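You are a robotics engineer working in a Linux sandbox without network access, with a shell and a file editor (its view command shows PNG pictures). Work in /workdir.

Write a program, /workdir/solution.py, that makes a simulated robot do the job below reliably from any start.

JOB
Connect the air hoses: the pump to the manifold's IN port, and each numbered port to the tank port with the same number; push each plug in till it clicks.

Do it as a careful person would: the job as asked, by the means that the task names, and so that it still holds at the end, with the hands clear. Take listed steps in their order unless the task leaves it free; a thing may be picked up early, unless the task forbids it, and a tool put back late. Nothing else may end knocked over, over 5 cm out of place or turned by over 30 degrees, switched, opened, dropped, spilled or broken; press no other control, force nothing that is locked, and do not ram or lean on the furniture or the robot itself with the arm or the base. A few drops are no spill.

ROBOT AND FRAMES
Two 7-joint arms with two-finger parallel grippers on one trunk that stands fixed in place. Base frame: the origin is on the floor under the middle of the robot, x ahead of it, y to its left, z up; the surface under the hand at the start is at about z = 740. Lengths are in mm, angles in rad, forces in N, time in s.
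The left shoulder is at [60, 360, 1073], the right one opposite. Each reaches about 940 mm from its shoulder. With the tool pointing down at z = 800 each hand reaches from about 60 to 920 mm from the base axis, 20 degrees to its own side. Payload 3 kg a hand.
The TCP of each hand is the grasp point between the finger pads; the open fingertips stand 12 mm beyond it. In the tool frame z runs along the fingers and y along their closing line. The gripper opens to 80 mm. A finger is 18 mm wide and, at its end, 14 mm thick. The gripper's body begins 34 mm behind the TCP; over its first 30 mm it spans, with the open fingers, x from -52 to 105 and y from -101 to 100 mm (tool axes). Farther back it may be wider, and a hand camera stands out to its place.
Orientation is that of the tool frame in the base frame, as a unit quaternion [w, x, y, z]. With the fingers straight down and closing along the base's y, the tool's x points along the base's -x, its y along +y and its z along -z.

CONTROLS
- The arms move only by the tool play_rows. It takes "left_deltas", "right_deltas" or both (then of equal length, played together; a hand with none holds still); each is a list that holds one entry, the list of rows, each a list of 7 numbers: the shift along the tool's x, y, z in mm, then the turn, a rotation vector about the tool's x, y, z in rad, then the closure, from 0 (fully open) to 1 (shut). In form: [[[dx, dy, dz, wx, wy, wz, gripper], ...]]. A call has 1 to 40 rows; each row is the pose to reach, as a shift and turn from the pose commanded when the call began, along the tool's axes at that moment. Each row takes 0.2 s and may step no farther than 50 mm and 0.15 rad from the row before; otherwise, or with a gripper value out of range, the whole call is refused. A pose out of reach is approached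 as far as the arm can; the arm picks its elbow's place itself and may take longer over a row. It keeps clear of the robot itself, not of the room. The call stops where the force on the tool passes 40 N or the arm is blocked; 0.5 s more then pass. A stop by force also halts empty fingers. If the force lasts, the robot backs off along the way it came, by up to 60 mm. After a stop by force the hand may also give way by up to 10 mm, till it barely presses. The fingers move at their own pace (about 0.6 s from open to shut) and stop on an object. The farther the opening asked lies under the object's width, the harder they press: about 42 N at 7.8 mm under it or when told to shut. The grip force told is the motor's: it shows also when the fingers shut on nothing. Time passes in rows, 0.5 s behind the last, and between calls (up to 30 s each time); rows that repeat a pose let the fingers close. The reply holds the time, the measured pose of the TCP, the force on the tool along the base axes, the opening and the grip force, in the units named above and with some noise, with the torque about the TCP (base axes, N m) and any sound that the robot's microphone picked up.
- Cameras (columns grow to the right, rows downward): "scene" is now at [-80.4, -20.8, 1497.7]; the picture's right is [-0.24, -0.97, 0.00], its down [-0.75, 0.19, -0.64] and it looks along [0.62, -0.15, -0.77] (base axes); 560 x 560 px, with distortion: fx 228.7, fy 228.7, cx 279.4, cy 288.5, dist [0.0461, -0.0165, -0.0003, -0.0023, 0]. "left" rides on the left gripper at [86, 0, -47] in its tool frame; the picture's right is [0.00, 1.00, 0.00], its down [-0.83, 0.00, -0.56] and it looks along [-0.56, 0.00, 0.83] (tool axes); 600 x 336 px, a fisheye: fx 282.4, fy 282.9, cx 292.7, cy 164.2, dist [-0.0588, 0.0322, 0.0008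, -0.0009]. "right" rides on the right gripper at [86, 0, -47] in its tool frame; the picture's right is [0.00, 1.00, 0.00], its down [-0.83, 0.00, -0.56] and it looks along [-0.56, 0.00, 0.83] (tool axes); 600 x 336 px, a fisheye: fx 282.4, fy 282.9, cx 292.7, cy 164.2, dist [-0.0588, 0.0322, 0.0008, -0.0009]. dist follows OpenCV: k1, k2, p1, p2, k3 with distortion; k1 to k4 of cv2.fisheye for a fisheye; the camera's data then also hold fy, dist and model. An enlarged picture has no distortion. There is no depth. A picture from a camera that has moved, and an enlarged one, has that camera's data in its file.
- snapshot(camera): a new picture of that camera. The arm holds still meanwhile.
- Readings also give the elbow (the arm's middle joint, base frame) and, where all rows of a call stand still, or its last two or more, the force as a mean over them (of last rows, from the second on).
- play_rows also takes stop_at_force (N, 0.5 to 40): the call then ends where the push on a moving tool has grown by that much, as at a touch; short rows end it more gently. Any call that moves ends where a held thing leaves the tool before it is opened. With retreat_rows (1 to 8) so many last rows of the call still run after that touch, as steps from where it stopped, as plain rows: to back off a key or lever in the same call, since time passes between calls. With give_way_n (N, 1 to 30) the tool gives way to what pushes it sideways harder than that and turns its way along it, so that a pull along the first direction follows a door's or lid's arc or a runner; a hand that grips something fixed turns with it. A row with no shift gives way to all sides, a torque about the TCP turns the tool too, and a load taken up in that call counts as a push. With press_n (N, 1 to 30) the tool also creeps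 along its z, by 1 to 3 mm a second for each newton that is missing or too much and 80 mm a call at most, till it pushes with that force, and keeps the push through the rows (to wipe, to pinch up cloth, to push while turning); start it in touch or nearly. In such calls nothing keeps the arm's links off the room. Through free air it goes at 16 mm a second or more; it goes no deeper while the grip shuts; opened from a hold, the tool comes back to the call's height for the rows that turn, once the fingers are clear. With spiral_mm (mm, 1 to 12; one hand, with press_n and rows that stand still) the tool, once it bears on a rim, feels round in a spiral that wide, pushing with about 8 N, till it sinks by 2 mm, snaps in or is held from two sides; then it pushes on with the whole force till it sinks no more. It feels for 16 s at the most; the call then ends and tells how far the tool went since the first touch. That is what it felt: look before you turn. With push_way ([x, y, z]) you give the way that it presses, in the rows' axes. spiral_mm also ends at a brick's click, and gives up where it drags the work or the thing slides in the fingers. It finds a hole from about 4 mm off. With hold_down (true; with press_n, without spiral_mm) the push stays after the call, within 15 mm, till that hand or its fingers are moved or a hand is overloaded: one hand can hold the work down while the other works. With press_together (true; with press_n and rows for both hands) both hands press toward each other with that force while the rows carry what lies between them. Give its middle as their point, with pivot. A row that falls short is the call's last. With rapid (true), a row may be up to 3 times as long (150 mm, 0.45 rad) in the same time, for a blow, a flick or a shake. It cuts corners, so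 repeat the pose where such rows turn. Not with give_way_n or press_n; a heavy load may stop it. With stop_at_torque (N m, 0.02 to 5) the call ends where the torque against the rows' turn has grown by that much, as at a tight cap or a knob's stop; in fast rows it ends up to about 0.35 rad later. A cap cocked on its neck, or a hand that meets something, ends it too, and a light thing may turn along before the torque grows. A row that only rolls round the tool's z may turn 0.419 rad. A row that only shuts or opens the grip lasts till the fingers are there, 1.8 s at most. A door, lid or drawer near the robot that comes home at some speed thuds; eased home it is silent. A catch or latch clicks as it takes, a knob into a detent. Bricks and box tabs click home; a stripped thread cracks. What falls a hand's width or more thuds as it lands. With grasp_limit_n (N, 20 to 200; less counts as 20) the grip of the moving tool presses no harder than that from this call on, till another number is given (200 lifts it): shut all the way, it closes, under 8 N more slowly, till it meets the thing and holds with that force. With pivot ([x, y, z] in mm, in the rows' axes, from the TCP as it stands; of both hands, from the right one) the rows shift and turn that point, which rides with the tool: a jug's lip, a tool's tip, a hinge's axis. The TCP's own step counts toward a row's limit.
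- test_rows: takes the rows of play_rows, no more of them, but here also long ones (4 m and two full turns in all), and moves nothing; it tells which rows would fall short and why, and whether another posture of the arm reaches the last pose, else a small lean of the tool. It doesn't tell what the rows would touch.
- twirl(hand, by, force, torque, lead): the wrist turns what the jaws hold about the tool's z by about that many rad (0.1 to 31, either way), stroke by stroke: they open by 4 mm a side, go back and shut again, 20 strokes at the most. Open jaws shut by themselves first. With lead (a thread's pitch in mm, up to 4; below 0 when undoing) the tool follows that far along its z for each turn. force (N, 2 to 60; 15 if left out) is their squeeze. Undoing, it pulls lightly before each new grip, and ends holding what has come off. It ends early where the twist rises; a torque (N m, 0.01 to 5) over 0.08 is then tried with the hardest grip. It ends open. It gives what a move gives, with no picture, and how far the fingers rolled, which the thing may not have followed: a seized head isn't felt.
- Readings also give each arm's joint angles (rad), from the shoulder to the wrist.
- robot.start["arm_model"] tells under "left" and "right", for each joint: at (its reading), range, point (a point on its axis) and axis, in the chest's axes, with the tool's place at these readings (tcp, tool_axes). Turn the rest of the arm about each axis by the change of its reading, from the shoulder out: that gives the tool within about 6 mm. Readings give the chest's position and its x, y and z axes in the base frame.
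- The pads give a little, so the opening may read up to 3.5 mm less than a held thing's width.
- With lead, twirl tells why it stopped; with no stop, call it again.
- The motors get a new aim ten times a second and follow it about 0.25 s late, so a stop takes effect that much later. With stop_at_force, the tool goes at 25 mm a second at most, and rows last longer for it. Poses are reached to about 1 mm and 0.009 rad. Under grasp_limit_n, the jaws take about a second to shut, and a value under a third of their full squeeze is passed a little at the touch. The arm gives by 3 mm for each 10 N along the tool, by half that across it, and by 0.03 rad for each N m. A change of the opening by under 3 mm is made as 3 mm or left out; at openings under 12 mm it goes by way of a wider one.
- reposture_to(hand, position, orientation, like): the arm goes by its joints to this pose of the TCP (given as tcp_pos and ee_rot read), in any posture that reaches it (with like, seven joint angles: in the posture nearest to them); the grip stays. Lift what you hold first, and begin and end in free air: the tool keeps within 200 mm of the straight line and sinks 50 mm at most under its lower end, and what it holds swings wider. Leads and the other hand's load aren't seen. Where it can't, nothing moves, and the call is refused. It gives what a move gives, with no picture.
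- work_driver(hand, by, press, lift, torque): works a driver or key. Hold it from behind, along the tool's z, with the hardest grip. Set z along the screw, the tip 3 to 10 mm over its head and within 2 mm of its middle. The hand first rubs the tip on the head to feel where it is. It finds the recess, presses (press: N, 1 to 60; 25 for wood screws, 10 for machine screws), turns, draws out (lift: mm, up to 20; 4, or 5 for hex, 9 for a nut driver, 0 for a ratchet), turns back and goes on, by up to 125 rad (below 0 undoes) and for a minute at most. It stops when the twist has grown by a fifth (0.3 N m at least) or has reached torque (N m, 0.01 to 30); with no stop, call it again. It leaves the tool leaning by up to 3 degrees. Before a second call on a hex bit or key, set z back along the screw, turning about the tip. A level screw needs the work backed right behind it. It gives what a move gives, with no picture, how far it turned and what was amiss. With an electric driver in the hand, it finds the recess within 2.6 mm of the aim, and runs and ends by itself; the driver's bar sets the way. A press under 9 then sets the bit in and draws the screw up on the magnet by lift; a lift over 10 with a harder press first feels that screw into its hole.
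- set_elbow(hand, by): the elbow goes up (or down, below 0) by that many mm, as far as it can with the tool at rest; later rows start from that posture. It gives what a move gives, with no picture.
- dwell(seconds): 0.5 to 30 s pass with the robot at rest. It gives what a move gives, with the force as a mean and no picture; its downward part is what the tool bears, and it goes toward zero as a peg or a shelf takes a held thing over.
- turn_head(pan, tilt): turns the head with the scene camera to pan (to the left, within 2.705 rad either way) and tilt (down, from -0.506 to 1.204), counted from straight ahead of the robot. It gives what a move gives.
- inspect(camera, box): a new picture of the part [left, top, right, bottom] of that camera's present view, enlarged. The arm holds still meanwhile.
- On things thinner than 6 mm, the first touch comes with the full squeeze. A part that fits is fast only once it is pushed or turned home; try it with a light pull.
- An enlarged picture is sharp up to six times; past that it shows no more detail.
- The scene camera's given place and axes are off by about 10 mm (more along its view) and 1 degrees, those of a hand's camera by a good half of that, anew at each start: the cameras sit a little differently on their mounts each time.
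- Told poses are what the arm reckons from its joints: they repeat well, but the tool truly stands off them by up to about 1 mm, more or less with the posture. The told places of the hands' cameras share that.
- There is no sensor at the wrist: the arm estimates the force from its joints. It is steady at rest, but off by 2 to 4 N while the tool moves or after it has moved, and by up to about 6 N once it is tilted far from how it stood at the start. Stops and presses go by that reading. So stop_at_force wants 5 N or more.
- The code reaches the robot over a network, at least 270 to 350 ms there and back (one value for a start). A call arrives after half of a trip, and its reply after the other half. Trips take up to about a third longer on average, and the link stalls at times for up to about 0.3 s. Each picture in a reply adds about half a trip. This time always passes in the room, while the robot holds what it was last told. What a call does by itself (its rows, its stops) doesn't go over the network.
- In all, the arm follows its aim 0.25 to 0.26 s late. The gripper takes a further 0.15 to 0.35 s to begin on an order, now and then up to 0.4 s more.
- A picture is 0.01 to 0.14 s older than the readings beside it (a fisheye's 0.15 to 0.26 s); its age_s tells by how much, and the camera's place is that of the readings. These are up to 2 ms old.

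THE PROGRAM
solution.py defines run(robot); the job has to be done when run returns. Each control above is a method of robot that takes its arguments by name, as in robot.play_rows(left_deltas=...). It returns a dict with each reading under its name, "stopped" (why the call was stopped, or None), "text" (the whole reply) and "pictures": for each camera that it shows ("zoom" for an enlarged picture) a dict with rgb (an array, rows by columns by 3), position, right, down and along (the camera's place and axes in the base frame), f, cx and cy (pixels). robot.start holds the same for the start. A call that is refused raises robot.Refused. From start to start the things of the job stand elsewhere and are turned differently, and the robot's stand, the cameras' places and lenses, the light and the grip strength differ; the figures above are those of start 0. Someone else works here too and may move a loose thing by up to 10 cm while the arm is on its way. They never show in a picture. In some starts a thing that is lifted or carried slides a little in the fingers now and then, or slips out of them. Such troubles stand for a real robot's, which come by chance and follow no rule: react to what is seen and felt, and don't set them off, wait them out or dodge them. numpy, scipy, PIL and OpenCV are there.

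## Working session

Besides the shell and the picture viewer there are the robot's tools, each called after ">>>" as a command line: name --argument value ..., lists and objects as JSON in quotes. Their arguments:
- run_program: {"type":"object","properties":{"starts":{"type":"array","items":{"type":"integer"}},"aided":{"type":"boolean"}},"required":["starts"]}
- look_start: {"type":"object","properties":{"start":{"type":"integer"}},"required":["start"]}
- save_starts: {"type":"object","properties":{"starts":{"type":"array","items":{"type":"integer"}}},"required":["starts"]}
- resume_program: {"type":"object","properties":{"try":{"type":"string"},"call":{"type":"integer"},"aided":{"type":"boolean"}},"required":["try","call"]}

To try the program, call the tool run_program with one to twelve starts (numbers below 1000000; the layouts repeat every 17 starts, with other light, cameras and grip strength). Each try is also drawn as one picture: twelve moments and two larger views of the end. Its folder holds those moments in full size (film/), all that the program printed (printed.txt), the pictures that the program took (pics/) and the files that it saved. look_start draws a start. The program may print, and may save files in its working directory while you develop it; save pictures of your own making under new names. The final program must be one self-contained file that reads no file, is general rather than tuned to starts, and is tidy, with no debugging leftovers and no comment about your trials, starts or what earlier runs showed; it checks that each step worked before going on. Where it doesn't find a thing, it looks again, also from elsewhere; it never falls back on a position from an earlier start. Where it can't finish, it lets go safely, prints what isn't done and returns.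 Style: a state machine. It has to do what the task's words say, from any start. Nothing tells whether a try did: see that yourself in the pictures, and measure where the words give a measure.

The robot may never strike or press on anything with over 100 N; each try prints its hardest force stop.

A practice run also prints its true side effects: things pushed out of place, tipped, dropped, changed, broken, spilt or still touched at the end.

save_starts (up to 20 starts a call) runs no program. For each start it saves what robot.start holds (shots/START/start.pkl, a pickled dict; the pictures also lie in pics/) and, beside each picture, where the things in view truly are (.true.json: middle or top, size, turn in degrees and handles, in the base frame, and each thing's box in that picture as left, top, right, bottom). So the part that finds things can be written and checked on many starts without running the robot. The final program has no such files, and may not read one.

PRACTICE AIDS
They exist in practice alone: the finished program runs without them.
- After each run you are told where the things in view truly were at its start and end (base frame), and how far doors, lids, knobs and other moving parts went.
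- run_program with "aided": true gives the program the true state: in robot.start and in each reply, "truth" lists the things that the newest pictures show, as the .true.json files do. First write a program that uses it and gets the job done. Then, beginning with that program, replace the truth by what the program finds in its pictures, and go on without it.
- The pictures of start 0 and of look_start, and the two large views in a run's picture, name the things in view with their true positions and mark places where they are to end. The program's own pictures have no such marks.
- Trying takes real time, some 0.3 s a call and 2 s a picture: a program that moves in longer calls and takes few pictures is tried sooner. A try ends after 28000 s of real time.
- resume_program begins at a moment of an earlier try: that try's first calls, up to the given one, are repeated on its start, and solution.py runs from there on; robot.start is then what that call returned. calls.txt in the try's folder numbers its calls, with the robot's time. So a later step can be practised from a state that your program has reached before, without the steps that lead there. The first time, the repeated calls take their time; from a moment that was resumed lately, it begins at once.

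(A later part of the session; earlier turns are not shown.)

```bash
cd /workdir && cat tmp/x9.py && wc -l src/*.py && cat src/e_job.py
```

```text
def run(robot):
    st = robot.start
    st['pictures'] = {c: robot.snapshot(camera=c)['pictures'][c] for c in HANDS}
    if 'arm_model' not in st: st['arm_model'] = pickle.load(open('/workdir/shots/0/start.pkl', 'rb'))['arm_model']
    f = open('log.txt', 'w'); last = {}
    fn = robot.play_rows
    def g(**k):
        r = fn(**k); last.update(r); return r
    robot.play_rows = g
    b = Body(robot); top = b.now['right'].copy(); top[6] = 26
    say = lambda *a: print(*a, file=f, flush=True)
    say(top)
    for z, gap in ((758, 4), (756.3, 4), (758, 0), (756.3, 0), (756.3, 2.5), (755.5, 4)):
        at = changed(top, z=z)
        b.play({'right': [at]}, step=5, stop_at_force=15); F = last['right_wrist_force']; z1 = b.now['right'][2]
        b.play({'right': [changed(at, gap=gap)]}); g1 = b.now['right'][6], last['right_finger_force']
        why = b.play({'right': [changed(at, 67 * UP, gap=gap)] * 2}, step=30); g2 = b.now['right'][6], last['right_finger_force']
        b.look('right', cube(b.now['right'][:3], 25))
        say(z, gap, 'z', z1, F, g1, g2, why)
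        b.play({'right': [changed(at, 12 * UP, gap=gap)]}, step=20); b.play({'right': [changed(at, 1.5 * UP, gap=gap)]}, step=4, stop_at_force=10)
        b.play({'right': [changed(b.aim['right'], gap=26), top]}, step=10)
  240 src/a_base.py
   89 src/b_rings.py
  199 src/c_plugs.py
  203 src/d_room.py
  603 src/e_job.py
   64 src/z_debug.py
 1398 total


# ---------------------------------------------------------------- the job

REST = {'left': pose((450, 400, 1050), gap=26), 'right': pose((650, -200, 1050), gap=26)}
REST_JOINTS = {'left': (-0.09, -0.45, 0, 2.59, 0, 1, -0.09), 'right': (0.26, 0.21, 0, 1.85, 0, 1.08, 0.26)}
# The hand holds a plug level with its fingers tilted forward, so that it stays clear of the devices.
GRIP_TILT, GRIP_SPOT, GRIP_GAP, WIDE_GAP = 0.58, -10.5, 26., 60.
FINGER_DROP = 15.3
# The point on the plug's axis about which it pivots between the pads, along the plug and in the tool's axes.
PIVOT = -8.
HELD_PIVOT = axes(pose((0, 0, 0), 0, GRIP_TILT)).T @ (PIVOT - GRIP_SPOT, 0, BARREL - FINGER_DROP)
SEATED = NOSE - SHOULDER
TWIST, LEAN_DROP = 0.11, 8.
PUSH_JOINTS = (0, 0.7, 0, 2.1, 0, 0, 0)
MOST_TROUBLES, MOST_STEPS = 25, 250


def cube(centre, half):
    return centre + half * np.concatenate([np.eye(3), -np.eye(3)])


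class Job:
    """A state machine: each state is a method that returns the next one."""

    def __init__(self, robot):
        self.robot, self.body = robot, Body(robot)
        self.room, self.links = None, []
        self.loose, self.hoses, self.mate, self.top = [], [], None, None
        self.plug = self.port = self.entered = self.aside = None
        self.grip = self.nose = self.pivot = self.tilt = self.depth = self.lag = None
        self.carrying = False
        self.troubles = self.spreads = self.misses = 0
        self.tried_picks, self.tried_holds = [], []

    def run(self):
        state = self.find_devices
        for _ in range(MOST_STEPS):
            try:
                state = state()
            except Exception as trouble:
                print(f'{state.__name__}: {trouble}')
                self.troubles += 1
                state = self.recover
            if state is None:
                return
            if self.troubles > MOST_TROUBLES:
                break
        self.give_up()

    # ------------------------------------------------------------ moving and looking

    def move(self, paths, **options):
        why = self.body.play(paths, **options)
        if why:
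            raise Trouble(why)

    def way(self, start, goal):
        path = self.room.route(start, goal)
        if path is None:
            raise Trouble('the hand has no free way')
        return path

    def travel(self, goals, **options):
        """Takes the hands to their goals by ways that are clear."""
        body = self.body
        self.move({hand: self.way(body.aim[hand], goal) for hand, goal in goals.items()}, **options)
        for hand, goal in goals.items():
            if not body.arrived(hand):
                raised = changed(goal, z=max(goal[2], TRAVEL_HEIGHT + 60))
                self.move({hand: [changed(body.now[hand], z=raised[2], gap=goal[6])]})
                body.reposture(hand, raised, body.arms[hand].posture(raised, body.joints[hand])[0])
                self.move({hand: [goal]}, **options)
            if not body.arrived(hand):
                body.aim[hand] = changed(body.now[hand], gap=goal[6])
                raise Trouble(f'the {hand} hand fell short of its goal')

    def reaches(self, hand, goal):
        """Whether the hand has room at this goal and the arm gets there."""
        path = self.room.clearance(goal) >= 4 and self.room.route(self.body.aim[hand], goal)
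        if not path:
            return False
        states = self.body.steps({hand: path}, 200, 0.6)[:, 0]
        return 'fall short' not in self.robot.test_rows(**{hand + '_deltas': [self.body.rows(hand, states)]})['text']

    def settle(self, goal):
        """Brings the right hand's measured place close to the goal, and to rest."""
        for _ in range(3):
            miss = goal[:3] - self.body.now['right'][:3]
            self.move({'right': [changed(self.body.aim['right'], 0.8 * miss)] * 2})
            if norm(goal[:3] - self.body.now['right'][:3]) < 0.35:
                break

    def park(self):
        """Takes the hands and the elbows out of the scene camera's view."""
        goals = {hand: REST[hand] for hand in HANDS if norm(self.body.aim[hand][:6] - REST[hand][:6]) > 0.01}
        if goals and self.room:
            self.travel(goals)
        elif goals:
            self.move({hand: [goal] for hand, goal in goals.items()})
        for hand in HANDS:
            if abs(self.body.joints[hand] - REST_JOINTS[hand]).max() > 0.35:
                self.body.reposture(hand, REST[hand], REST_JOINTS[hand])

    def scene_views(self, low, high):
        """Three enlarged pictures that cover this part of the table."""
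        xs = np.clip([low[0], high[0]], 280, None)
        edges = np.linspace(low[1], high[1], 4)
        return [self.body.look('scene', [(x, y, TABLE + 10) for x in xs for y in (a, b)])
                for a, b in zip(edges, edges[1:])]

    def viewpoint(self, target, yaw, tilt, roll, distance):
        """The right hand's state with its camera on the target; it keeps farther off where it has no room."""
        place, turn = self.body.mount['right']
        state = pose((0, 0, 0), yaw, tilt, roll, GRIP_GAP)
        for distance in distance + np.arange(0, 200, 20):
            state[:3] = target - axes(state) @ (place + turn[:, 2] * distance)
            if self.room.clearance(state) > 18 and state[2] > TABLE + 50:
                break
        return state

    def look_from(self, target, yaw, tilt, roll, distance, size):
        state = self.viewpoint(target, yaw, tilt, roll, distance)
        self.travel({'right': state})
        self.move({'right': [state]})
        return self.body.look('right', cube(target, size))

    # ------------------------------------------------------------ finding the devices

    def find_devices(self):
        self.park()
        self.robot.turn_head(pan=0.12 * (0, 1, -1)[self.troubles % 3], tilt=0.85)
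        self.body.lens['scene'] = self.robot.snapshot(camera='scene')['pictures']['scene']
        self.body.mend = {camera: np.zeros(6) for camera in self.body.mend}
        wider = 100 * min(self.troubles, 2)
        low, high = (480 - wider, -700 - wider), (1000 + wider, 280 + wider)
        devices, links = recognise(find_rings(self.scene_views(low, high), low, high, 0.))
        self.room = Room(devices)
        self.calibrate_hand_camera(devices[0])
        self.calibrate_scene_camera(devices)
        self.room, self.links = Room(devices), links
        return self.survey

    def calibrate_hand_camera(self, manifold):
        """Looks at the manifold's rings from several sides; solves for the camera's mounting and their place."""
        def misfit(x):
            errors = [sight_error(view, x[:6], x[6:9] + port.offset * across(x[9]), sight * x[10], 0.3)
                      for view, port, sight in sightings]
            return np.r_[np.ravel(errors), x[:3] / 30, x[3:6] * 20, [x[8] - PORT_HEIGHT] * 20]

        view, window = self.look_from(manifold.centre, manifold.yaw, 0, 0, 290, 170), (90, 190, 0)
        row = even_row(find_rings([view], manifold.centre - window, manifold.centre + window, manifold.yaw))
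        manifold.settle([(port, ring.spot) for port, ring in zip(manifold.ports, row)], manifold.yaw)
        sightings = []
        for turn, tilt, roll, distance in ((0, 0.58, 0, 190), (0, 0, 0, 240), (0.7, 0.3, 0, 250),
                                           (0, 0.45, 0.6, 220), (0, 0.45, -0.6, 220), (-0.7, 0.3, 0, 250)):
            target = manifold.centre - 15 * heading(manifold.yaw)
            view = self.look_from(target, manifold.yaw + turn, tilt, roll, distance, 120)
            rings = rings_on_face(view, manifold.centre, manifold.yaw, 115, 25)
            pairs = [(port, ring) for port in manifold.ports for ring in rings if norm(ring - port.point) < 20]
            if pairs:
                sightings += [(view, port, (ring - view.place) @ view.axes) for port, ring in pairs]
                guess = np.r_[np.zeros(6), manifold.centre, manifold.yaw, 1]
                fit = least_squares(misfit, guess, loss='soft_l1', f_scale=0.3)
                self.body.mend['right'] = fit.x[:6]
                manifold.centre, manifold.yaw = np.r_[fit.x[6:8], PORT_HEIGHT], fit.x[9]
        if len(sightings) < 20 or np.std(fit.fun) > 1:
            raise Trouble('the views of the manifold disagree')

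    def calibrate_scene_camera(self, devices):
        """Mends the scene camera's mounting so that it sees the manifold where the hand found it."""
        def misfit(mend):
            errors = [sight_error(port.ring.view, mend, port.point, port.ring.sight, 0.02) for port in devices[0].ports]
            return np.r_[np.ravel(errors) / 0.3, mend[:3] / (10, 10, 25), mend[3:] / 0.017]

        fit = least_squares(misfit, np.zeros(6), x_scale=[1, 1, 1, 0.001, 0.001, 0.001])
        if norm(fit.fun) > 10:
            raise Trouble('the cameras disagree on the manifold\'s place')
        self.body.mend['scene'] = fit.x
        for device in devices[1:]:
            for port in device.ports:
                view = View(port.ring.view.data, fit.x)
                port.ring = Ring(view, view.place + view.axes @ port.ring.sight, port.ring.yaw)
            device.settle([(port, port.ring.spot) for port in device.ports], device.ports[0].ring.yaw)

    # ------------------------------------------------------------ taking stock

    def survey(self):
        """Looks at the whole work and picks the next step."""
        room = self.room
        self.park()
        corners = room.point([[-110], [470]], [room.span[0] - 110, room.span[1] + 70], TABLE).reshape(-1, 3)
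        low, high = corners.min(0), corners.max(0)
        views = self.scene_views(low, high)
        if not room.mat_edge:
            room.find_mat(views[1])
        rings = find_rings(views, (high[0] - 250, low[1]), high, room.yaw)
        empty = []
        for device in room.devices:
            for port, ring in device.find_again(rings):
                port.clicked = False
                empty.append(port)
                rings.remove(ring)
        undone = [link for link in self.links if not all(port.clicked for port in link)]
        if not undone:
            print('all five hoses are connected, and each plug has clicked')
            return None
        if self.misses % 2:
            sides = np.linspace(room.span[0] + 120, room.span[1] - 100, 3)
            views = [self.look_from(room.point(220, side, TABLE), room.yaw, -0.3, 0, 420, 260) for side in sides]
        begun = [link for link in undone if any(port.clicked for port in link)]
        link = (begun or undone)[0]
        anchor = next((port for port in link if port.clicked), None)
        expected = 2 * len(undone) - len(begun)
        self.top = TopView(views, low, high, room.ground)
        self.sort_hoses(anchor, expected)
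        self.port = next(port for port in link if not port.clicked)
        if self.port is self.entered and self.port not in empty and len(self.loose) < expected:
            return self.take_at_port
        self.plug = self.mate if anchor else self.hoses[0][0] if self.hoses else None
        if self.plug is None:
            self.misses += 1
            raise Trouble('the next plug is not in sight')
        self.misses = 0
        return self.spread if self.crowded() else self.pick

    def sort_hoses(self, anchor, expected):
        """Pairs the loose plugs into hoses, rearmost first, and finds the one whose other end is in `anchor`."""
        room, top = self.room, self.top
        tails = {port: port.along(TAIL - SHOULDER) for device in room.devices for port in device.ports if port.clicked}
        shadows = {port: top.shadows(tail) for port, tail in tails.items()}
        plugs = top.plugs(lambda spot: room.front(np.r_[spot, 0]) > 0
                          and all(norm(spot - shadow[:, :2]).min() > 15 for shadow in shadows.values()))
        self.loose = plugs = plugs[:expected]
        ends = [plug.tail for plug in plugs] + ([shadows[anchor][top.best_view(tails[anchor])]] if anchor else [])
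        score = np.zeros((len(ends), len(ends)))
        for i, plug in enumerate(plugs):
            plug.course, j = top.trace(plug.tail, plug.yaw + np.pi, ends)
            if j not in (None, i):
                score[i, j] += 1 if abs(4 * len(plug.course) - HOSE_LENGTH) < 60 else 0.3
        for hose in self.hoses:
            moved = np.array([[norm(plug.centre - old.centre) for plug in plugs] for old in hose])
            if plugs and moved.min(1).max() < 15:
                score[tuple(moved.argmin(1))] += 1.5
        score += score.T
        free, pairs = set(range(len(ends))), []
        for i, j in sorted(np.argwhere(score >= 1).tolist(), key=lambda pair: -score[tuple(pair)]):
            if i != j and {i, j} <= free:
                free -= {i, j}
                pairs.append((min(i, j), max(i, j)))
        if len(free) == 2 and len(plugs) == expected:
            pairs.append(sorted(free))
        for i, j in pairs:
            if j < len(plugs):
                plugs[i].far_end, plugs[j].far_end = ends[j], ends[i]
            else:
                plugs[i].far_end = tails[anchor]
        self.mate = next((plugs[i] for i, j in pairs if j == len(plugs)), None)
        self.hoses = [sorted((plugs[i], plugs[j]), key=lambda plug: room.side(plug.centre))
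                      for i, j in pairs if j < len(plugs)]
        self.hoses.sort(key=lambda hose: room.front(hose[0].centre + hose[1].centre - room.origin))

    # ------------------------------------------------------------ making room

    def crowded(self):
< truncated lines 296-357 >
... < 3 and room.front(start) < room.front(spot) - 6:
                start = changed(start, -room.forward)
            end = changed(start, room.forward * (room.front(start) - lane + 7))
            starts[hand] = start
            paths[hand] = [end, changed(end, 4 * room.forward), changed(end, 4 * room.forward + 40 * UP)]
        self.travel({hand: changed(start, 15 * UP) for hand, start in starts.items()})
        self.move({hand: [start] for hand, start in starts.items()}, step=4, stop_at_force=15)
        self.move(paths, step=12)

    def fingers_fit(self, top, point, yaw, plug, width=2 * BARREL):
        """Whether the fingers come down on bare ground on both sides of a grip on this plug or its hose."""
        beside = np.arange(width / 2 + 1.5, 29)
        along, side = np.meshgrid(np.arange(-9., 10), np.r_[-beside, beside])
        spots = point[:3] + along[..., None] * heading(yaw) + side[..., None] * across(yaw)
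        others = [other.centre + s * heading(other.yaw) for other in self.loose
                  if norm(other.centre - plug.centre) > 11 for s in (-14, 0, 14)]
        clear_of_plugs = all(norm((spots - other)[..., :2]).min() > BARREL for other in others)
        return clear_of_plugs and np.sum(top.at(spots) > 0.5) < 12

    def bare_spot(self, plug):
        """A way for the plug to lie in which it can be picked up, with its hose neither taut nor much bent."""
        room, layer = self.room, self.top.elbow_room(plug, self.loose)
        front, side, yaw = (values.ravel() for values in np.meshgrid(
            np.arange(70., 430, 10), np.arange(room.span[0], room.span[1], 15), room.yaw + np.linspace(-2.2, 2.2, 17)))
        spots, ways = room.point(front, side, TABLE), np.stack([np.cos(yaw), np.sin(yaw), 0 * yaw], -1)
        spare = np.min([self.top.at(spots + along * ways, layer) - needed
                        for along, needed in ((15, 12), (-10, 34), (-55, 10), (-85, 20), (-115, 20))]
                       + [abs(front - room.mat_edge) - 28], 0)
        reach = (spots - 60 * ways - plug.far_end) * (1, 1, 0)
        bend = np.arccos(np.clip(np.sum(reach * ways, 1) / norm(reach), -1, 1))
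        shift = norm(spots - plug.centre)
        taut, slack = np.maximum([norm(reach) - 0.76 * HOSE_LENGTH, 0.55 * HOSE_LENGTH - norm(reach)], 0)
        cost = shift / 5 + 1000 * (shift < 40) + 10 * np.maximum(12 - spare, 0) + 100 * bend**2 + 20 * taut + slack
        goals = (Plug(spots[k], yaw[k]) for k in np.argsort(cost)[:600])
        for goal in islice((goal for goal in goals if room.clearance(self.plug_grip(goal)) > 20), 0, 60, 4):
            if self.reaches('right', self.plug_grip(goal)):
                return goal
        raise Trouble('there is no room to lay the plug down')

    def free_plug(self):
        """Moves a plug that cannot be picked up where it lies, by its barrel or else by its hose."""
        room, plug = self.room, self.plug
        goal = self.bare_spot(plug)
        holds = [(plug.handle, plug.yaw, 0, 2 * BARREL)]
        for i in range(5, min(len(plug.course) - 2, 70), 4):
            spot, way = np.r_[plug.course[i], 0], plug.course[i - 2] - plug.course[i + 2]
            spot[2] = room.ground(spot) + 13
            holds.append((spot, np.arctan2(way[1], way[0]), 4 * i - TAIL, 2 * HOSE_RADIUS))
        for point, yaw, behind, width in holds:
            tried = any(norm(point - earlier) < 8 for earlier in self.tried_holds)
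            if tried or not self.fingers_fit(self.top, point, yaw, plug, width):
                continue
            for hand in ('right', 'left'):
                grip = self.top_grip(hand, point, yaw)
                if grip is None:
                    continue
                place = goal.centre - behind * heading(goal.yaw) + 20 * UP
                down = pose(place, grip[3] + wrap(goal.yaw - yaw), gap=GRIP_GAP)
                if self.reaches(hand, down):
                    self.tried_holds.append(point)
                    self.carry({hand: grip}, {hand: down}, width)
                    return self.survey
        self.tried_holds = []
        raise Trouble('neither the plug nor its hose can be gripped')

    def holds(self, hand, width=2 * BARREL):
        return width - 3.5 < self.body.now[hand][6] < width + 1

    def check_hold(self, hand='right', width=2 * BARREL):
        if not self.holds(hand, width):
            raise Trouble(f'the {hand} hand has lost its hold')

    # ------------------------------------------------------------ picking a plug up

    def plug_grip(self, plug):
        yaw = self.room.yaw + 1.1 + wrap(plug.yaw - self.room.yaw - 1.1)
        point = plug.centre + GRIP_SPOT * heading(yaw)
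        return pose((*point[:2], self.room.ground(point) + FINGER_DROP + 1.5), yaw, GRIP_TILT, gap=GRIP_GAP)

    def look_closely(self, plug):
        """The plug as the right hand's camera sees it, and the ground round it."""
        yaw = self.plug_grip(plug)[3]
        for tilt in (-0.3, 0, 0.25):
            if self.reaches('right', self.viewpoint(plug.centre, yaw, tilt, 0, 150)):
                break
        view = self.look_from(plug.centre, yaw, tilt, 0, 150, 60)
        top = TopView([view], plug.centre - 80, plug.centre + 80, self.room.ground)
        near = [seen for seen in top.plugs() if norm(seen.centre - plug.centre) < 15]
        if not near:
            raise Trouble('the plug is not where it was')
        return near[0], top

    def pick(self):
        room, body = self.room, self.body
        failures = sum(norm(self.plug.centre - tried) < 12 for tried in self.tried_picks)
        self.tried_picks.append(self.plug.centre)
        if failures % 3 == 2 or not self.reaches('right', self.plug_grip(self.plug)):
            return self.free_plug
        plug, top = self.look_closely(self.plug)
        self.grip = grip = self.plug_grip(plug)
        if not self.fingers_fit(top, grip, grip[3], plug):
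            return self.free_plug
        self.travel({'right': changed(grip, 10 * UP)})
        self.settle(changed(grip, 10 * UP))
        if not body.play({'right': [changed(body.aim['right'], -17 * UP)]}, step=1.5, stop_at_force=5):
            raise Trouble('the fingers met no ground')
        ground = body.now['right'][2] - FINGER_DROP
        if ground > room.ground(plug.centre) + 2.5:
            self.move({'right': [changed(grip, 40 * UP)]})
            return self.free_plug
        self.move({'right': [changed(body.aim['right'], z=body.now['right'][2] - 0.3, gap=0)] * 3})
        self.check_hold()
        now = body.now['right']
        nose = np.r_[plug.centre[:2], ground + BARREL] + NOSE * heading(plug.yaw)
        self.carrying, self.nose, self.tilt = True, (nose - now[:3]) @ axes(now) * (1, 0, 1), GRIP_TILT
        self.move({'right': [changed(now, 25 * UP - 15 * heading(now[3]), gap=0)]}, step=15)
        return self.sight_port

    def measure_hold(self):
        """Sees where the plug sits between the fingers."""
        now = self.body.now['right']
        way = heading(now[3])
        guess = now[:3] + axes(now) @ self.nose + (WAIST - NOSE) * way
        shift = find_barrel(self.body.look('right', cube(guess, 10)), guess, way) - guess
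        shift += way * (np.clip(shift @ way, -3, 3) / 2 - shift @ way)
        self.nose = self.nose + shift @ axes(now)

    def level_plug(self):
        """Sees whether the plug has tipped between the fingers, and tilts the hand to make up for it."""
        now = self.body.now['right']
        way = heading(now[3])
        guess = now[:3] + axes(now) @ self.nose + (TAIL - NOSE) * way
        tail, pitch = find_pitch(self.body.look('right', cube(guess, 10)), guess, way)
        line = np.cos(pitch) * way + np.sin(pitch) * UP
        self.nose, self.pivot = ((tail + (spot - TAIL) * line - now[:3]) @ axes(now) for spot in (NOSE, PIVOT))
        self.tilt = GRIP_TILT - min(pitch, 0.03 if self.port.device.is_tank else 0.17)
        if pitch - (GRIP_TILT - self.tilt) > 0.07:
            raise Trouble('the plug has tipped in the fingers')

    # ------------------------------------------------------------ pushing it in

    def nose_at(self, point, roll=0.):
        """The hand's state with the plug's nose at this point, in line with the port."""
        state = pose(point, self.port.device.yaw, self.tilt, roll, gap=0)
        return changed(state, -axes(state) @ self.nose)

    def in_port(self, depth, tilt, roll=0.):
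        """The hand's state with the plug lying level and this deep in the port."""
        state = pose(self.port.along(depth - NOSE + PIVOT) + self.lag, self.port.device.yaw, tilt, roll, gap=0)
        return changed(state, -axes(state) @ self.pivot)

    def sight_port(self):
        """Brings the plug before the port, in a posture that twists well, and looks past it at the port."""
        port, body = self.port, self.body
        other = next(p for link in self.links if port in link for p in link if p is not port)
        self.aside = np.sign(self.room.side(other.point) - self.room.side(port.point)) * across(port.device.yaw)
        stand = self.nose_at(port.along(-15) + 50 * self.aside + 22 * UP)
        before = changed(stand, -75 * heading(stand[3]) + 15 * UP)
        self.travel({'right': changed(before, tilt=0.1)}, step=30)
        body.reposture('right', before, body.arms['right'].posture(before, PUSH_JOINTS)[0])
        self.move({'right': [stand] * 2}, step=30)
        self.check_hold()
        view = body.look('right', cube(port.point, 25))
        rings = rings_on_face(view, port.point, port.device.yaw, 20, 20)
        if not rings:
            raise Trouble('the port is not where it was')
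        port.device.centre = port.device.centre + rings[0] - port.point
        self.measure_hold()
        return self.line_up

    def line_up(self):
        """Levels the plug before the device's dark face, and sets its nose into the port."""
        port, body = self.port, self.body
        beside = port.along(-14) + 13 * self.aside
        self.move({'right': [self.nose_at(beside + 22 * UP), self.nose_at(beside - 2 * UP)]}, step=20)
        self.level_plug()
        self.move({'right': [self.nose_at(port.along(-8))]})
        self.settle(self.nose_at(port.along(-3)))
        self.lag = body.aim['right'][:3] - self.nose_at(port.along(-3))[:3] + 0.5 * UP
        self.depth, self.entered, body.heard = 4., port, ''
        self.move({'right': [self.nose_at(port.along(self.depth) + self.lag)]}, step=1.5)
        return self.push

    def take_at_port(self):
        """Takes hold again of a plug that has stayed in its port without clicking."""
        self.pivot, self.tilt, self.lag = HELD_PIVOT, GRIP_TILT, np.zeros(3)
        grip = changed(self.in_port(5, GRIP_TILT), gap=GRIP_GAP)
        above = changed(grip, 40 * UP - 30 * heading(grip[3]))
        self.travel({'right': changed(above, -60 * heading(grip[3]), tilt=0.1)})
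        self.body.reposture('right', above, self.body.arms['right'].posture(above, PUSH_JOINTS)[0])
        self.move({'right': [changed(grip, 20 * UP), grip]}, step=5, stop_at_force=12)
        self.settle(grip)
        self.entered, self.body.heard = None, ''
        self.move({'right': [changed(self.body.aim['right'], gap=0)]})
        self.check_hold()
        self.carrying, self.depth = True, 5.
        return self.push

    def twist_to(self, depth, tilt):
        """Feeds the plug to this depth while twisting it to and fro, which takes the force out of the push."""
        steps = np.linspace((self.depth, self.tilt, 0), (depth, tilt, 4 * np.pi), 17)[1:]
        self.lag[2] += LEAN_DROP * (tilt - self.tilt)
        self.depth, self.tilt = depth, tilt
        self.move({'right': [self.in_port(*step, TWIST * np.sin(phase)) for *step, phase in steps]})
        now = self.body.now['right']
        sunk = self.port.point[2] - 0.2 - (now[:3] + axes(now) @ self.pivot)[2]
        self.lag[2] = np.clip(self.lag[2] + 0.7 * sunk, -4, 3)

    def lean(self, depth):
        """The hand's tilt at this depth: coming upright round the level plug, it presses the device to the mat."""
        device = self.port.device
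        if device.is_tank:
            return min(self.tilt, np.interp(depth, (7, 15), (GRIP_TILT, GRIP_TILT - 0.035)))
        tilt = min(self.tilt, np.interp(depth, (6, 10, 23), (GRIP_TILT, 0.34, 0.22)))
        while tilt < GRIP_TILT and self.room.clearance(self.in_port(depth - 2, tilt), beside=device) < 0:
            tilt += 0.01
        return tilt

    def push(self):
        """Pushes the plug on till it clicks, slowly, so that the device stays where it is."""
        while 'snap' not in self.body.heard:
            self.check_hold()
            if self.depth > SEATED + 14:
                raise Trouble('the plug did not click')
            depth = self.depth + np.interp(self.depth, (4, 6, 14), (2, 1.3, 0.8))
            self.twist_to(depth, self.lean(depth))
        self.port.clicked, self.tried_picks = True, []
        return self.release

    def release(self):
        now = changed(self.body.now['right'], gap=0)
        self.carrying, self.depth = False, None
        away = changed(now, 45 * UP - 15 * heading(now[3]), gap=GRIP_GAP)
        self.move({'right': [now, changed(now, gap=GRIP_GAP), away]}, step=20)
        return self.survey

    # ------------------------------------------------------------ when a step fails

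    def put_back(self):
        """Draws the held plug away from the devices and lays it down where it was taken."""
        while self.depth is not None and self.depth > -3:
            self.twist_to(self.depth - 3, self.tilt)
        now, grip = changed(self.body.now['right'], gap=0), changed(self.grip, tilt=self.tilt, gap=0)
        self.move({'right': [now, changed(now, -heading(now[3]) * max(0, 70 - self.room.front(now)))]}, step=4)
        self.travel({'right': changed(grip, 12 * UP)}, step=30)
        self.body.play({'right': [changed(grip, UP)]}, step=3, stop_at_force=8)

    def let_go(self):
        body = self.body
        try:
            if self.carrying and self.holds('right'):
                self.put_back()
        finally:
            self.carrying, self.depth = False, None
        for hand in HANDS:
            if body.now[hand][2] < TRAVEL_HEIGHT + 100:
                body.play({hand: self.letting_go(changed(body.now[hand], gap=body.aim[hand][6]))}, step=20)

    def recover(self):
        self.let_go()
        return self.survey if self.links else self.find_devices

    def give_up(self):
        try:
            self.let_go()
            self.park()
        except Exception as trouble:
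            print(f'the hands could not be parked: {trouble}')
        if not self.links:
            print('not done: the devices were not found, and no hose is connected')
        for a, b in self.links:
            if not (a.clicked and b.clicked):
                print(f'not done: the hose between the {a.device.name} and the {b.device.name}')


def run(robot):
    Job(robot).run()
```

>>> resume_program --try "047_start39" --call 347 --aided true

```text
start 39: the program ran to its end; ended at 884 s after 44 calls; force stops 0; side effects: air hose is still touched; picture: runs/049_start39/film.png
truly, at the start (base frame, mm): green air hose middle [678.0, -127.0, 748.0]; hose plug middle [682.0, 142.0, 751.0], turned -165.0 degrees; hose plug middle [674.0, -396.0, 752.0], turned -33.0 degrees; green air hose middle [638.0, -226.0, 748.0]; hose plug middle [642.0, 43.0, 751.0], turned -165.0 degrees; hose plug middle [634.0, -496.0, 752.0], turned -33.0 degrees; green air hose middle [602.0, -126.0, 748.0]; hose plug middle [606.0, 143.0, 751.0], turned -165.0 degrees; hose plug middle [598.0, -395.0, 751.0], turned -10.0 degrees; green air hose middle [562.0, -225.0, 748.0]; hose plug middle [566.0, 44.0, 751.0], turned -157.0 degrees; hose plug middle [559.0, -495.0, 751.0], turned -10.0 degrees; green air hose middle [526.0, -125.0, 748.0]; hose plug middle [530.0, 144.0, 751.0], turned -156.0 degrees; hose plug middle [522.0, -394.0, 751.0], turned -10.0 degrees; green and red twin tank middle [776.0, 97.0, 822.0], turned -91.0 degrees
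truly, at the end (base frame, mm): green air hose middle [635.0, -65.0, 774.0]; hose plug middle [722.0, 140.0, 787.0], turned 84.0 degrees; green air hose middle [545.0, -202.0, 748.0]; hose plug middle [604.0, 57.0, 752.0], turned 173.0 degrees; hose plug middle [540.0, -462.0, 752.0], turned 8.0 degrees; green air hose middle [449.0, -220.0, 743.0]; hose plug middle [453.0, 49.0, 747.0], turned -134.0 degrees; hose plug middle [446.0, -490.0, 747.0], turned -3.0 degrees; green air hose middle [394.0, -219.0, 743.0]; hose plug middle [397.0, 50.0, 747.0], turned -178.0 degrees; hose plug middle [391.0, -488.0, 747.0], turned -3.0 degrees; green air hose middle [340.0, -218.0, 743.0]; hose plug middle [342.0, 51.0, 747.0], turned -168.0 degrees; hose plug middle [336.0, -488.0, 747.0], turned -4.0 degrees; grey rubber mat middle [668.0, -176.0, 742.0], turned -91.0 degrees; air manifold middle [766.0, -225.0, 776.0], turned -91.0 degrees
```

```bash
cd /workdir && cut -c1-250 runs/049_start39/log.txt | head -20; ls runs/049_start39/pics | head -20; sed -n 290,360p src/e_job.py
```

```text
[ 591.7 -187.3  778.     1.5   -0.    -0.    26. ]
758 4 z 761.9 [-1.1, -1.7, 10.2] (np.float64(3.3), 0.1) (np.float64(3.3), 0.0) None
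756.3 4 z 757.0 [0.6, -1.3, 2.1] (np.float64(4.8), 0.1) (np.float64(4.8), 0.0) None
758 0 z 758.5 [0.4, -0.6, 0.5] (np.float64(0.0), 21.2) (np.float64(0.0), 21.3) None
756.3 0 z 757.1 [1.2, 0.0, 0.6] (np.float64(0.0), 20.9) (np.float64(0.0), 21.0) None
756.3 2.5 z 756.9 [0.7, 0.8, 1.4] (np.float64(1.9), 0.1) (np.float64(1.9), 0.0) None
755.5 4 z 756.7 [1.6, -1.9, 0.8] (np.float64(3.7), 0.0) (np.float64(4.1), 0.0) None
401_left.json
401_left.png
402_right.json
402_right.png
406_zoom.json
406_zoom.png
413_zoom.json
413_zoom.png
420_zoom.json
420_zoom.png
427_zoom.json
427_zoom.png
435_zoom.json
435_zoom.png
442_zoom.json
442_zoom.png
        grips = {hand: self.top_grip(hand, plug.handle, plug.yaw) for hand, plug in plugs.items()}
        if any(grip is None for grip in grips.values()):
            self.rake({hand: plug.course[min(20, len(plug.course) - 1)] for hand, plug in plugs.items()}, lane)
            return self.survey
        goals, shift = {}, (room.span[0] + 45 - room.side(grips['right'])) * (lane > room.mat_edge)
        for hand, plug in plugs.items():
            turn = wrap(room.yaw + (np.pi / 2 if hand == 'left' else -np.pi / 2) - plug.yaw)
            goals[hand] = pose(room.point(lane, room.side(grips[hand]) + shift, 0), grips[hand][3] + turn)
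        self.carry(grips, goals)
        return self.survey

    def carry(self, grips, goals, width=2 * BARREL):
        """Takes plugs, or a hose, from above and lays them down at their goals."""
        shut = 0 if width > 2 * HOSE_RADIUS else width - 2
        self.travel({hand: changed(grip, 20 * UP) for hand, grip in grips.items()})
        self.move({hand: [grip] for hand, grip in grips.items()}, step=5, stop_at_force=15)
        self.move({hand: [changed(grip, gap=shut)] for hand, grip in grips.items()})
        paths = {}
        for hand, grip in grips.items():
            self.check_hold(hand, width)
            height = grip[2] + self.room.ground(goals[hand]) - self.room.ground(grip) + 1.5
            down = changed(goals[hand], z=height, gap=shut)
            paths[hand] = self.way(changed(grip, gap=shut), changed(down, 8 * UP)) + self.letting_go(down)
        self.move(paths, step=30)

    @staticmethod
    def letting_go(down):
        """States that lay a thing down and open so wide that it cannot stay wedged between the fingers."""
        return [down] + [changed(down, rise * UP, gap=gap)
                         for rise, gap in ((0, GRIP_GAP), (14, GRIP_GAP), (14, WIDE_GAP), (60, WIDE_GAP))]

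    def rake(self, spots, lane):
        """Sets open fingers behind a hose that lies close to the devices, and draws it forward."""
        room, starts, paths = self.room, {}, {}
        for hand, spot in spots.items():
            spot = np.r_[spot[:2], 0]
            start = pose(room.point(room.front(spot) - 17, room.side(spot), TABLE + 21.5), room.yaw, 0.48, gap=80)
            while room.clearance(start) < 3 and room.front(start) < room.front(spot) - 6:
                start = changed(start, -room.forward)
            end = changed(start, room.forward * (room.front(start) - lane + 7))
            starts[hand] = start
            paths[hand] = [end, changed(end, 4 * room.forward), changed(end, 4 * room.forward + 40 * UP)]
        self.travel({hand: changed(start, 15 * UP) for hand, start in starts.items()})
        self.move({hand: [start] for hand, start in starts.items()}, step=4, stop_at_force=15)
        self.move(paths, step=12)

    def fingers_fit(self, top, point, yaw, plug, width=2 * BARREL):
        """Whether the fingers come down on bare ground on both sides of a grip on this plug or its hose."""
        beside = np.arange(width / 2 + 1.5, 29)
        along, side = np.meshgrid(np.arange(-9., 10), np.r_[-beside, beside])
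        spots = point[:3] + along[..., None] * heading(yaw) + side[..., None] * across(yaw)
        others = [other.centre + s * heading(other.yaw) for other in self.loose
                  if norm(other.centre - plug.centre) > 11 for s in (-14, 0, 14)]
        clear_of_plugs = all(norm((spots - other)[..., :2]).min() > BARREL for other in others)
        return clear_of_plugs and np.sum(top.at(spots) > 0.5) < 12

    def bare_spot(self, plug):
        """A way for the plug to lie in which it can be picked up, with its hose neither taut nor much bent."""
        room, layer = self.room, self.top.elbow_room(plug, self.loose)
        front, side, yaw = (values.ravel() for values in np.meshgrid(
            np.arange(70., 430, 10), np.arange(room.span[0], room.span[1], 15), room.yaw + np.linspace(-2.2, 2.2, 17)))
        spots, ways = room.point(front, side, TABLE), np.stack([np.cos(yaw), np.sin(yaw), 0 * yaw], -1)
        spare = np.min([self.top.at(spots + along * ways, layer) - needed
                        for along, needed in ((15, 12), (-10, 34), (-55, 10), (-85, 20), (-115, 20))]
                       + [abs(front - room.mat_edge) - 28], 0)
        reach = (spots - 60 * ways - plug.far_end) * (1, 1, 0)
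        bend = np.arccos(np.clip(np.sum(reach * ways, 1) / norm(reach), -1, 1))
        shift = norm(spots - plug.centre)
        taut, slack = np.maximum([norm(reach) - 0.76 * HOSE_LENGTH, 0.55 * HOSE_LENGTH - norm(reach)], 0)
        cost = shift / 5 + 1000 * (shift < 40) + 10 * np.maximum(12 - spare, 0) + 100 * bend**2 + 20 * taut + slack
        goals = (Plug(spots[k], yaw[k]) for k in np.argsort(cost)[:600])
```

```bash
cd /workdir && cat src/a_base.py
```

```text
"""Connects an air pump, a manifold and two twin tanks with push-fit hoses."""
from itertools import islice

import cv2
import numpy as np
from scipy.ndimage import median_filter
from scipy.optimize import least_squares, linear_sum_assignment
from scipy.spatial.transform import Rotation

HANDS = ('left', 'right')
UP = np.array([0., 0., 1.])
TABLE = 740.
FINGERS_DOWN = np.diag([-1., 1., -1.])


class Trouble(Exception):
    """A step did not work; the state machine looks again and tries anew."""


# ---------------------------------------------------------------- geometry

def heading(yaw):
    return np.array([np.cos(yaw), np.sin(yaw), 0.])


def across(yaw):
    return np.array([-np.sin(yaw), np.cos(yaw), 0.])


def wrap(angle):
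    return (angle + np.pi) % (2 * np.pi) - np.pi


def norm(v):
    return np.linalg.norm(v, axis=-1)


def pose(point, yaw=0., tilt=0., roll=0., gap=80.):
    """A hand's state: x, y, z, yaw, tilt (fingers forward), roll (left side up), gap."""
    return np.array([*point, yaw, tilt, roll, gap], float)


def changed(state, by=(0, 0, 0), **values):
    state = state.copy()
    state[:3] += by
    for name, value in values.items():
        state[('x', 'y', 'z', 'yaw', 'tilt', 'roll', 'gap').index(name)] = value
    return state


def axes(state):
    return Rotation.from_euler('ZXY', [state[3], state[5], -state[4]]).as_matrix() @ FINGERS_DOWN


def state_of(point, tool, gap=80.):
    yaw, roll, back = Rotation.from_matrix(tool @ FINGERS_DOWN).as_euler('ZXY')
    return pose(point, yaw, -back, roll, gap)


def fill_in(last, goals, step, turn):
    """States of one or two hands through the goals, none farther than `step` and `turn` from the last."""
    states = []
    for goal in goals:
        move = goal - last
        count = int(max(norm(move[:, :3]).max() / step, norm(move[:, 3:6]).max() / turn)) + 1
        for i in range(1, count + 1):
            states.append(last + move * i / count)
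            states[-1][:, 6] = goal[:, 6]
        last = goal
    return np.array(states)


# ---------------------------------------------------------------- pictures

class View:
    """A picture and its camera; `mend` (shift, turn) corrects the camera's mounting."""

    def __init__(self, data, mend=np.zeros(6)):
        self.data = data
        self.told_axes = np.array([data['right'], data['down'], data['along']], float).T
        self.told_place = np.array(data['position'], float)
        self.place = self.told_place + self.told_axes @ mend[:3]
        self.axes = self.told_axes @ Rotation.from_rotvec(mend[3:]).as_matrix()
        self.focal = np.array([data['f'], data.get('fy', data['f'])])
        self.middle = np.array([data['cx'], data['cy']])
        self.rgb = data['rgb']

    def project(self, points):
        local = (np.asarray(points, float) - self.place) @ self.axes
        flat = local[..., :2] / np.maximum(local[..., 2:], 1e-3)
        r = norm(flat)[..., None] + 1e-9
        k = self.data.get('dist')
        if self.data.get('model') == 'fisheye':
            t = np.arctan(r)
            flat = flat * t * (1 + k[0] * t**2 + k[1] * t**4 + k[2] * t**6 + k[3] * t**8) / r
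        elif k is not None:
            flat = flat * (1 + k[0] * r**2 + k[1] * r**4)
        return flat * self.focal + self.middle

    def ray(self, pixels):
        """Lines of sight of an enlarged (undistorted) picture."""
        flat = (np.asarray(pixels, float) - self.middle) / self.focal
        rays = np.concatenate([flat, np.ones_like(flat[..., :1])], -1) @ self.axes.T
        return rays / norm(rays)[..., None]

    def hit(self, pixels, point, normal=UP):
        rays = self.ray(pixels)
        return self.place + rays * ((point - self.place) @ normal / (rays @ normal))[..., None]

    def shows(self, points, margin=0):
        pixels = self.project(points)
        return np.all((pixels >= margin) & (pixels <= np.array(self.rgb.shape[1::-1]) - 1 - margin), -1)

    def sample(self, points, image=None):
        """Colours at a two-dimensional array of points."""
        pixels = self.project(points).astype(np.float32)
        image = self.rgb.astype(np.float32) if image is None else image
        return cv2.remap(image, pixels[..., 0], pixels[..., 1], cv2.INTER_LINEAR, borderMode=cv2.BORDER_REPLICATE)


# ---------------------------------------------------------------- the robot

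class Arm:
    """An arm's kinematics."""

    def __init__(self, start, hand):
        model, chest, turn = start['arm_model'][hand], start['chest position'], np.array(start['chest axes'])
        self.zero, self.limits = np.array(model['at']), np.array(model['range']).T
        self.points, self.axes = chest + model['point'] @ turn, model['axis'] @ turn
        self.frame = chest + (model['tcp'] + np.r_[np.zeros((1, 3)), model['tool_axes']]) @ turn

    def state(self, joints):
        """The hand's state at these joint angles."""
        frame = self.frame
        for point, axis, angle in list(zip(self.points, self.axes, joints - self.zero))[::-1]:
            frame = point + Rotation.from_rotvec(axis * angle).apply(frame - point)
        return state_of(frame[0], (frame[1:] - frame[0]).T)

    def posture(self, state, like):
        """Joint angles near `like` that reach the state with the forearm unrolled, and by how much they miss it."""
        def misfit(joints):
            reached = self.state(joints)
            turn = Rotation.from_matrix(axes(state).T @ axes(reached)).as_rotvec()
            return np.r_[reached[:3] - state[:3], 200 * turn, 3 * joints[4], 0.3 * (joints - like)]

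        low, high = self.limits[0] + 0.08, self.limits[1] - 0.08
        fit = least_squares(misfit, np.clip(like, low, high), bounds=(low, high), max_nfev=40)
        return fit.x, norm(fit.fun[:6])


class Body:
    """Moves the hands through lists of states and takes enlarged pictures."""

    def __init__(self, robot):
        self.robot, self.heard = robot, ''
        self.aim = {hand: pose((0, 0, 0)) for hand in HANDS}
        self.read(robot.start)
        self.aim = {hand: self.now[hand].copy() for hand in HANDS}
        self.arms = {hand: Arm(robot.start, hand) for hand in HANDS}
        self.lens = dict(robot.start['pictures'])
        self.mend = {camera: np.zeros(6) for camera in self.lens}
        self.mount = {}
        for hand in HANDS:
            view, tool = View(self.lens[hand]), axes(self.now[hand])
            self.mount[hand] = tool.T @ (view.place - self.now[hand][:3]), tool.T @ view.axes

    def read(self, reply):
        self.now, self.joints = {}, {}
        for hand in HANDS:
            tool = Rotation.from_quat(np.roll(reply[hand + '_ee_rot'], -1)).as_matrix()
            now = state_of(reply[hand + '_tcp_pos'], tool, reply[hand + '_finger_gap'])
            self.now[hand] = changed(now, yaw=self.aim[hand][3] + wrap(now[3] - self.aim[hand][3]))
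            self.joints[hand] = np.array(reply[hand + '_joint angles'])

    def steps(self, paths, step, turn):
        return fill_in(np.array([self.aim[hand] for hand in paths]), np.stack(list(paths.values()), 1), step, turn)

    def rows(self, hand, states):
        tool = axes(self.aim[hand])
        return [[*(tool.T @ (s[:3] - self.aim[hand][:3])).tolist(),
                 *Rotation.from_matrix(tool.T @ axes(s)).as_rotvec().tolist(),
                 float(np.clip(1 - s[6] / 80, 0, 1))] for s in states]

    def play(self, paths, step=48., turn=0.13, **options):
        """Runs {hand: [state, ...]}; returns why it stopped, or None."""
        states = self.steps(paths, step, turn)
        while len(states):
            start = np.array([self.aim[hand] for hand in paths])
            within = norm(states[:40, :, 3:6] - start[:, 3:6]).max(1) < 2.4
            count = len(within) if within.all() else int(np.argmin(within))
            part, states = states[:count], states[count:]
            rows = {hand + '_deltas': [self.rows(hand, part[:, i])] for i, hand in enumerate(paths)}
            reply = self.robot.play_rows(**rows, **options)
            self.aim.update(zip(paths, part[-1].copy()))
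            self.read(reply)
            self.heard += ' '.join(line for line in reply['text'].splitlines() if line.startswith('heard'))
            if reply['stopped']:
                for i, hand in enumerate(paths):
                    self.aim[hand] = self.aim_after_stop(hand, start[i], part[-1, i], reply['stopped'])
                return reply['stopped']
        return None

    def aim_after_stop(self, hand, start, goal, why):
        now = self.now[hand]
        way = goal[:3] - start[:3]
        if "row's line" in why and norm(way) > 0 and np.allclose(start[3:6], goal[3:6]):
            return changed(start, way * ((now[:3] - start[:3]) @ way) / (way @ way), gap=goal[6])
        return changed(now, gap=goal[6])

    def arrived(self, hand):
        miss = self.now[hand] - self.aim[hand]
        return norm(miss[:3]) < 6 and norm(miss[3:6]) < 0.06

    def reposture(self, hand, state, joints):
        orientation = np.roll(Rotation.from_matrix(axes(state)).as_quat(), 1)
        reply = self.robot.reposture_to(hand=hand, position=state[:3].tolist(), orientation=orientation.tolist(),
                                        like=list(joints))
        self.aim[hand] = changed(state, gap=self.aim[hand][6])
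        self.read(reply)
        if reply['stopped']:
            self.aim[hand] = self.now[hand].copy()

    def camera(self, name):
        """The camera as it stands now, with its whole field of view."""
        data = self.lens[name]
        if name in HANDS:
            tool, (place, turn) = axes(self.now[name]), self.mount[name]
            right, down, along = (tool @ turn).T
            data = dict(data, position=self.now[name][:3] + tool @ place, right=right, down=down, along=along)
        return View(data, self.mend[name])

    def look(self, name, points):
        """An enlarged picture that takes in the given points."""
        whole = self.camera(name)
        pixels = whole.project(np.reshape(points, (-1, 3)))
        size = np.array(whole.rgb.shape[1::-1])
        half = np.clip(np.ptp(pixels, axis=0).max() / 2, size.max() / 12, size.min() / 2)
        middle = np.clip((pixels.min(0) + pixels.max(0)) / 2, half, size - half)
        box = [int(round(v)) for v in (*(middle - half), *(middle + half))]
        return View(self.robot.inspect(camera=name, box=box)['pictures']['zoom'], self.mend[name])
```

```bash
cd /workdir && python3 -c "
from PIL import Image
import glob
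fs=sorted(glob.glob('runs/049_start39/pics/*_zoom.png'))
W=Image.new('RGB',(1200,800))
for i,f in enumerate(fs):
    W.paste(Image.open(f).resize((400,400)),((i%3)*400,(i//3)*400))
W.save('tmp/m.png')
"; sed -n 335,352p runs/047_start39/calls.txt | cut -c1-200; grep -n "free_plug\|lost its" runs/047_start39/log.txt | head -30 | cut -c1-200; sed -n 262,290p src/e_job.py
```

```text
335 811.5 s reposture_to
336 811.9 s inspect
337 812.4 s inspect
338 812.9 s inspect
339 815.3 s test_rows
340 815.6 s test_rows
341 819.9 s play_rows
342 820.9 s play_rows
343 821.3 s inspect
344 821.9 s test_rows
345 822.3 s test_rows
346 822.6 s test_rows
347 825.2 s play_rows
348 827.1 s play_rows
349 828.5 s play_rows
350 833.7 s play_rows
351 838.4 s play_rows
352 838.7 s inspect
142:>> free_plug 282 679.4
172:>> free_plug 343 820.9
177:>> free_plug 359 847.7
185:>> free_plug 371 867.4
190:>> free_plug 387 898.1
199:>> free_plug 405 929.1
204:>> free_plug 416 945.2

    # ------------------------------------------------------------ making room

    def crowded(self):
        """The frontmost hose that has yet to be drawn out to its lane, with that lane."""
        if any(port.clicked for link in self.links for port in link) or self.spreads > 8:
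            return None
        lanes = self.room.mat_edge + np.array([-88, -28, 50, 105, 160])
        for hose, lane in list(zip(self.hoses, lanes))[::-1]:
            if min(self.room.front(plug.centre) for plug in hose) < lane - 22:
                return hose, lane
        return None

    def top_grip(self, hand, point, yaw):
        """A grip from straight above across something that runs along `yaw`, or None where there is no room."""
        yaws = self.room.yaw + wrap(yaw + np.array([0, np.pi]) - self.room.yaw)
        for yaw in sorted(yaws, key=lambda yaw: -np.sin(yaw) * (point[1] - 90 if hand == 'left' else 1)):
            grip = pose(point, yaw, gap=GRIP_GAP)
            if self.reaches(hand, grip):
                return grip
        return None

    def spread(self):
        """Lays a hose in its lane, or rakes it forward where the hands have no room to take it."""
        room = self.room
        hose, lane = self.crowded()
        self.spreads += 1
        plugs = dict(zip(('right', 'left'), hose))
        grips = {hand: self.top_grip(hand, plug.handle, plug.yaw) for hand, plug in plugs.items()}
```

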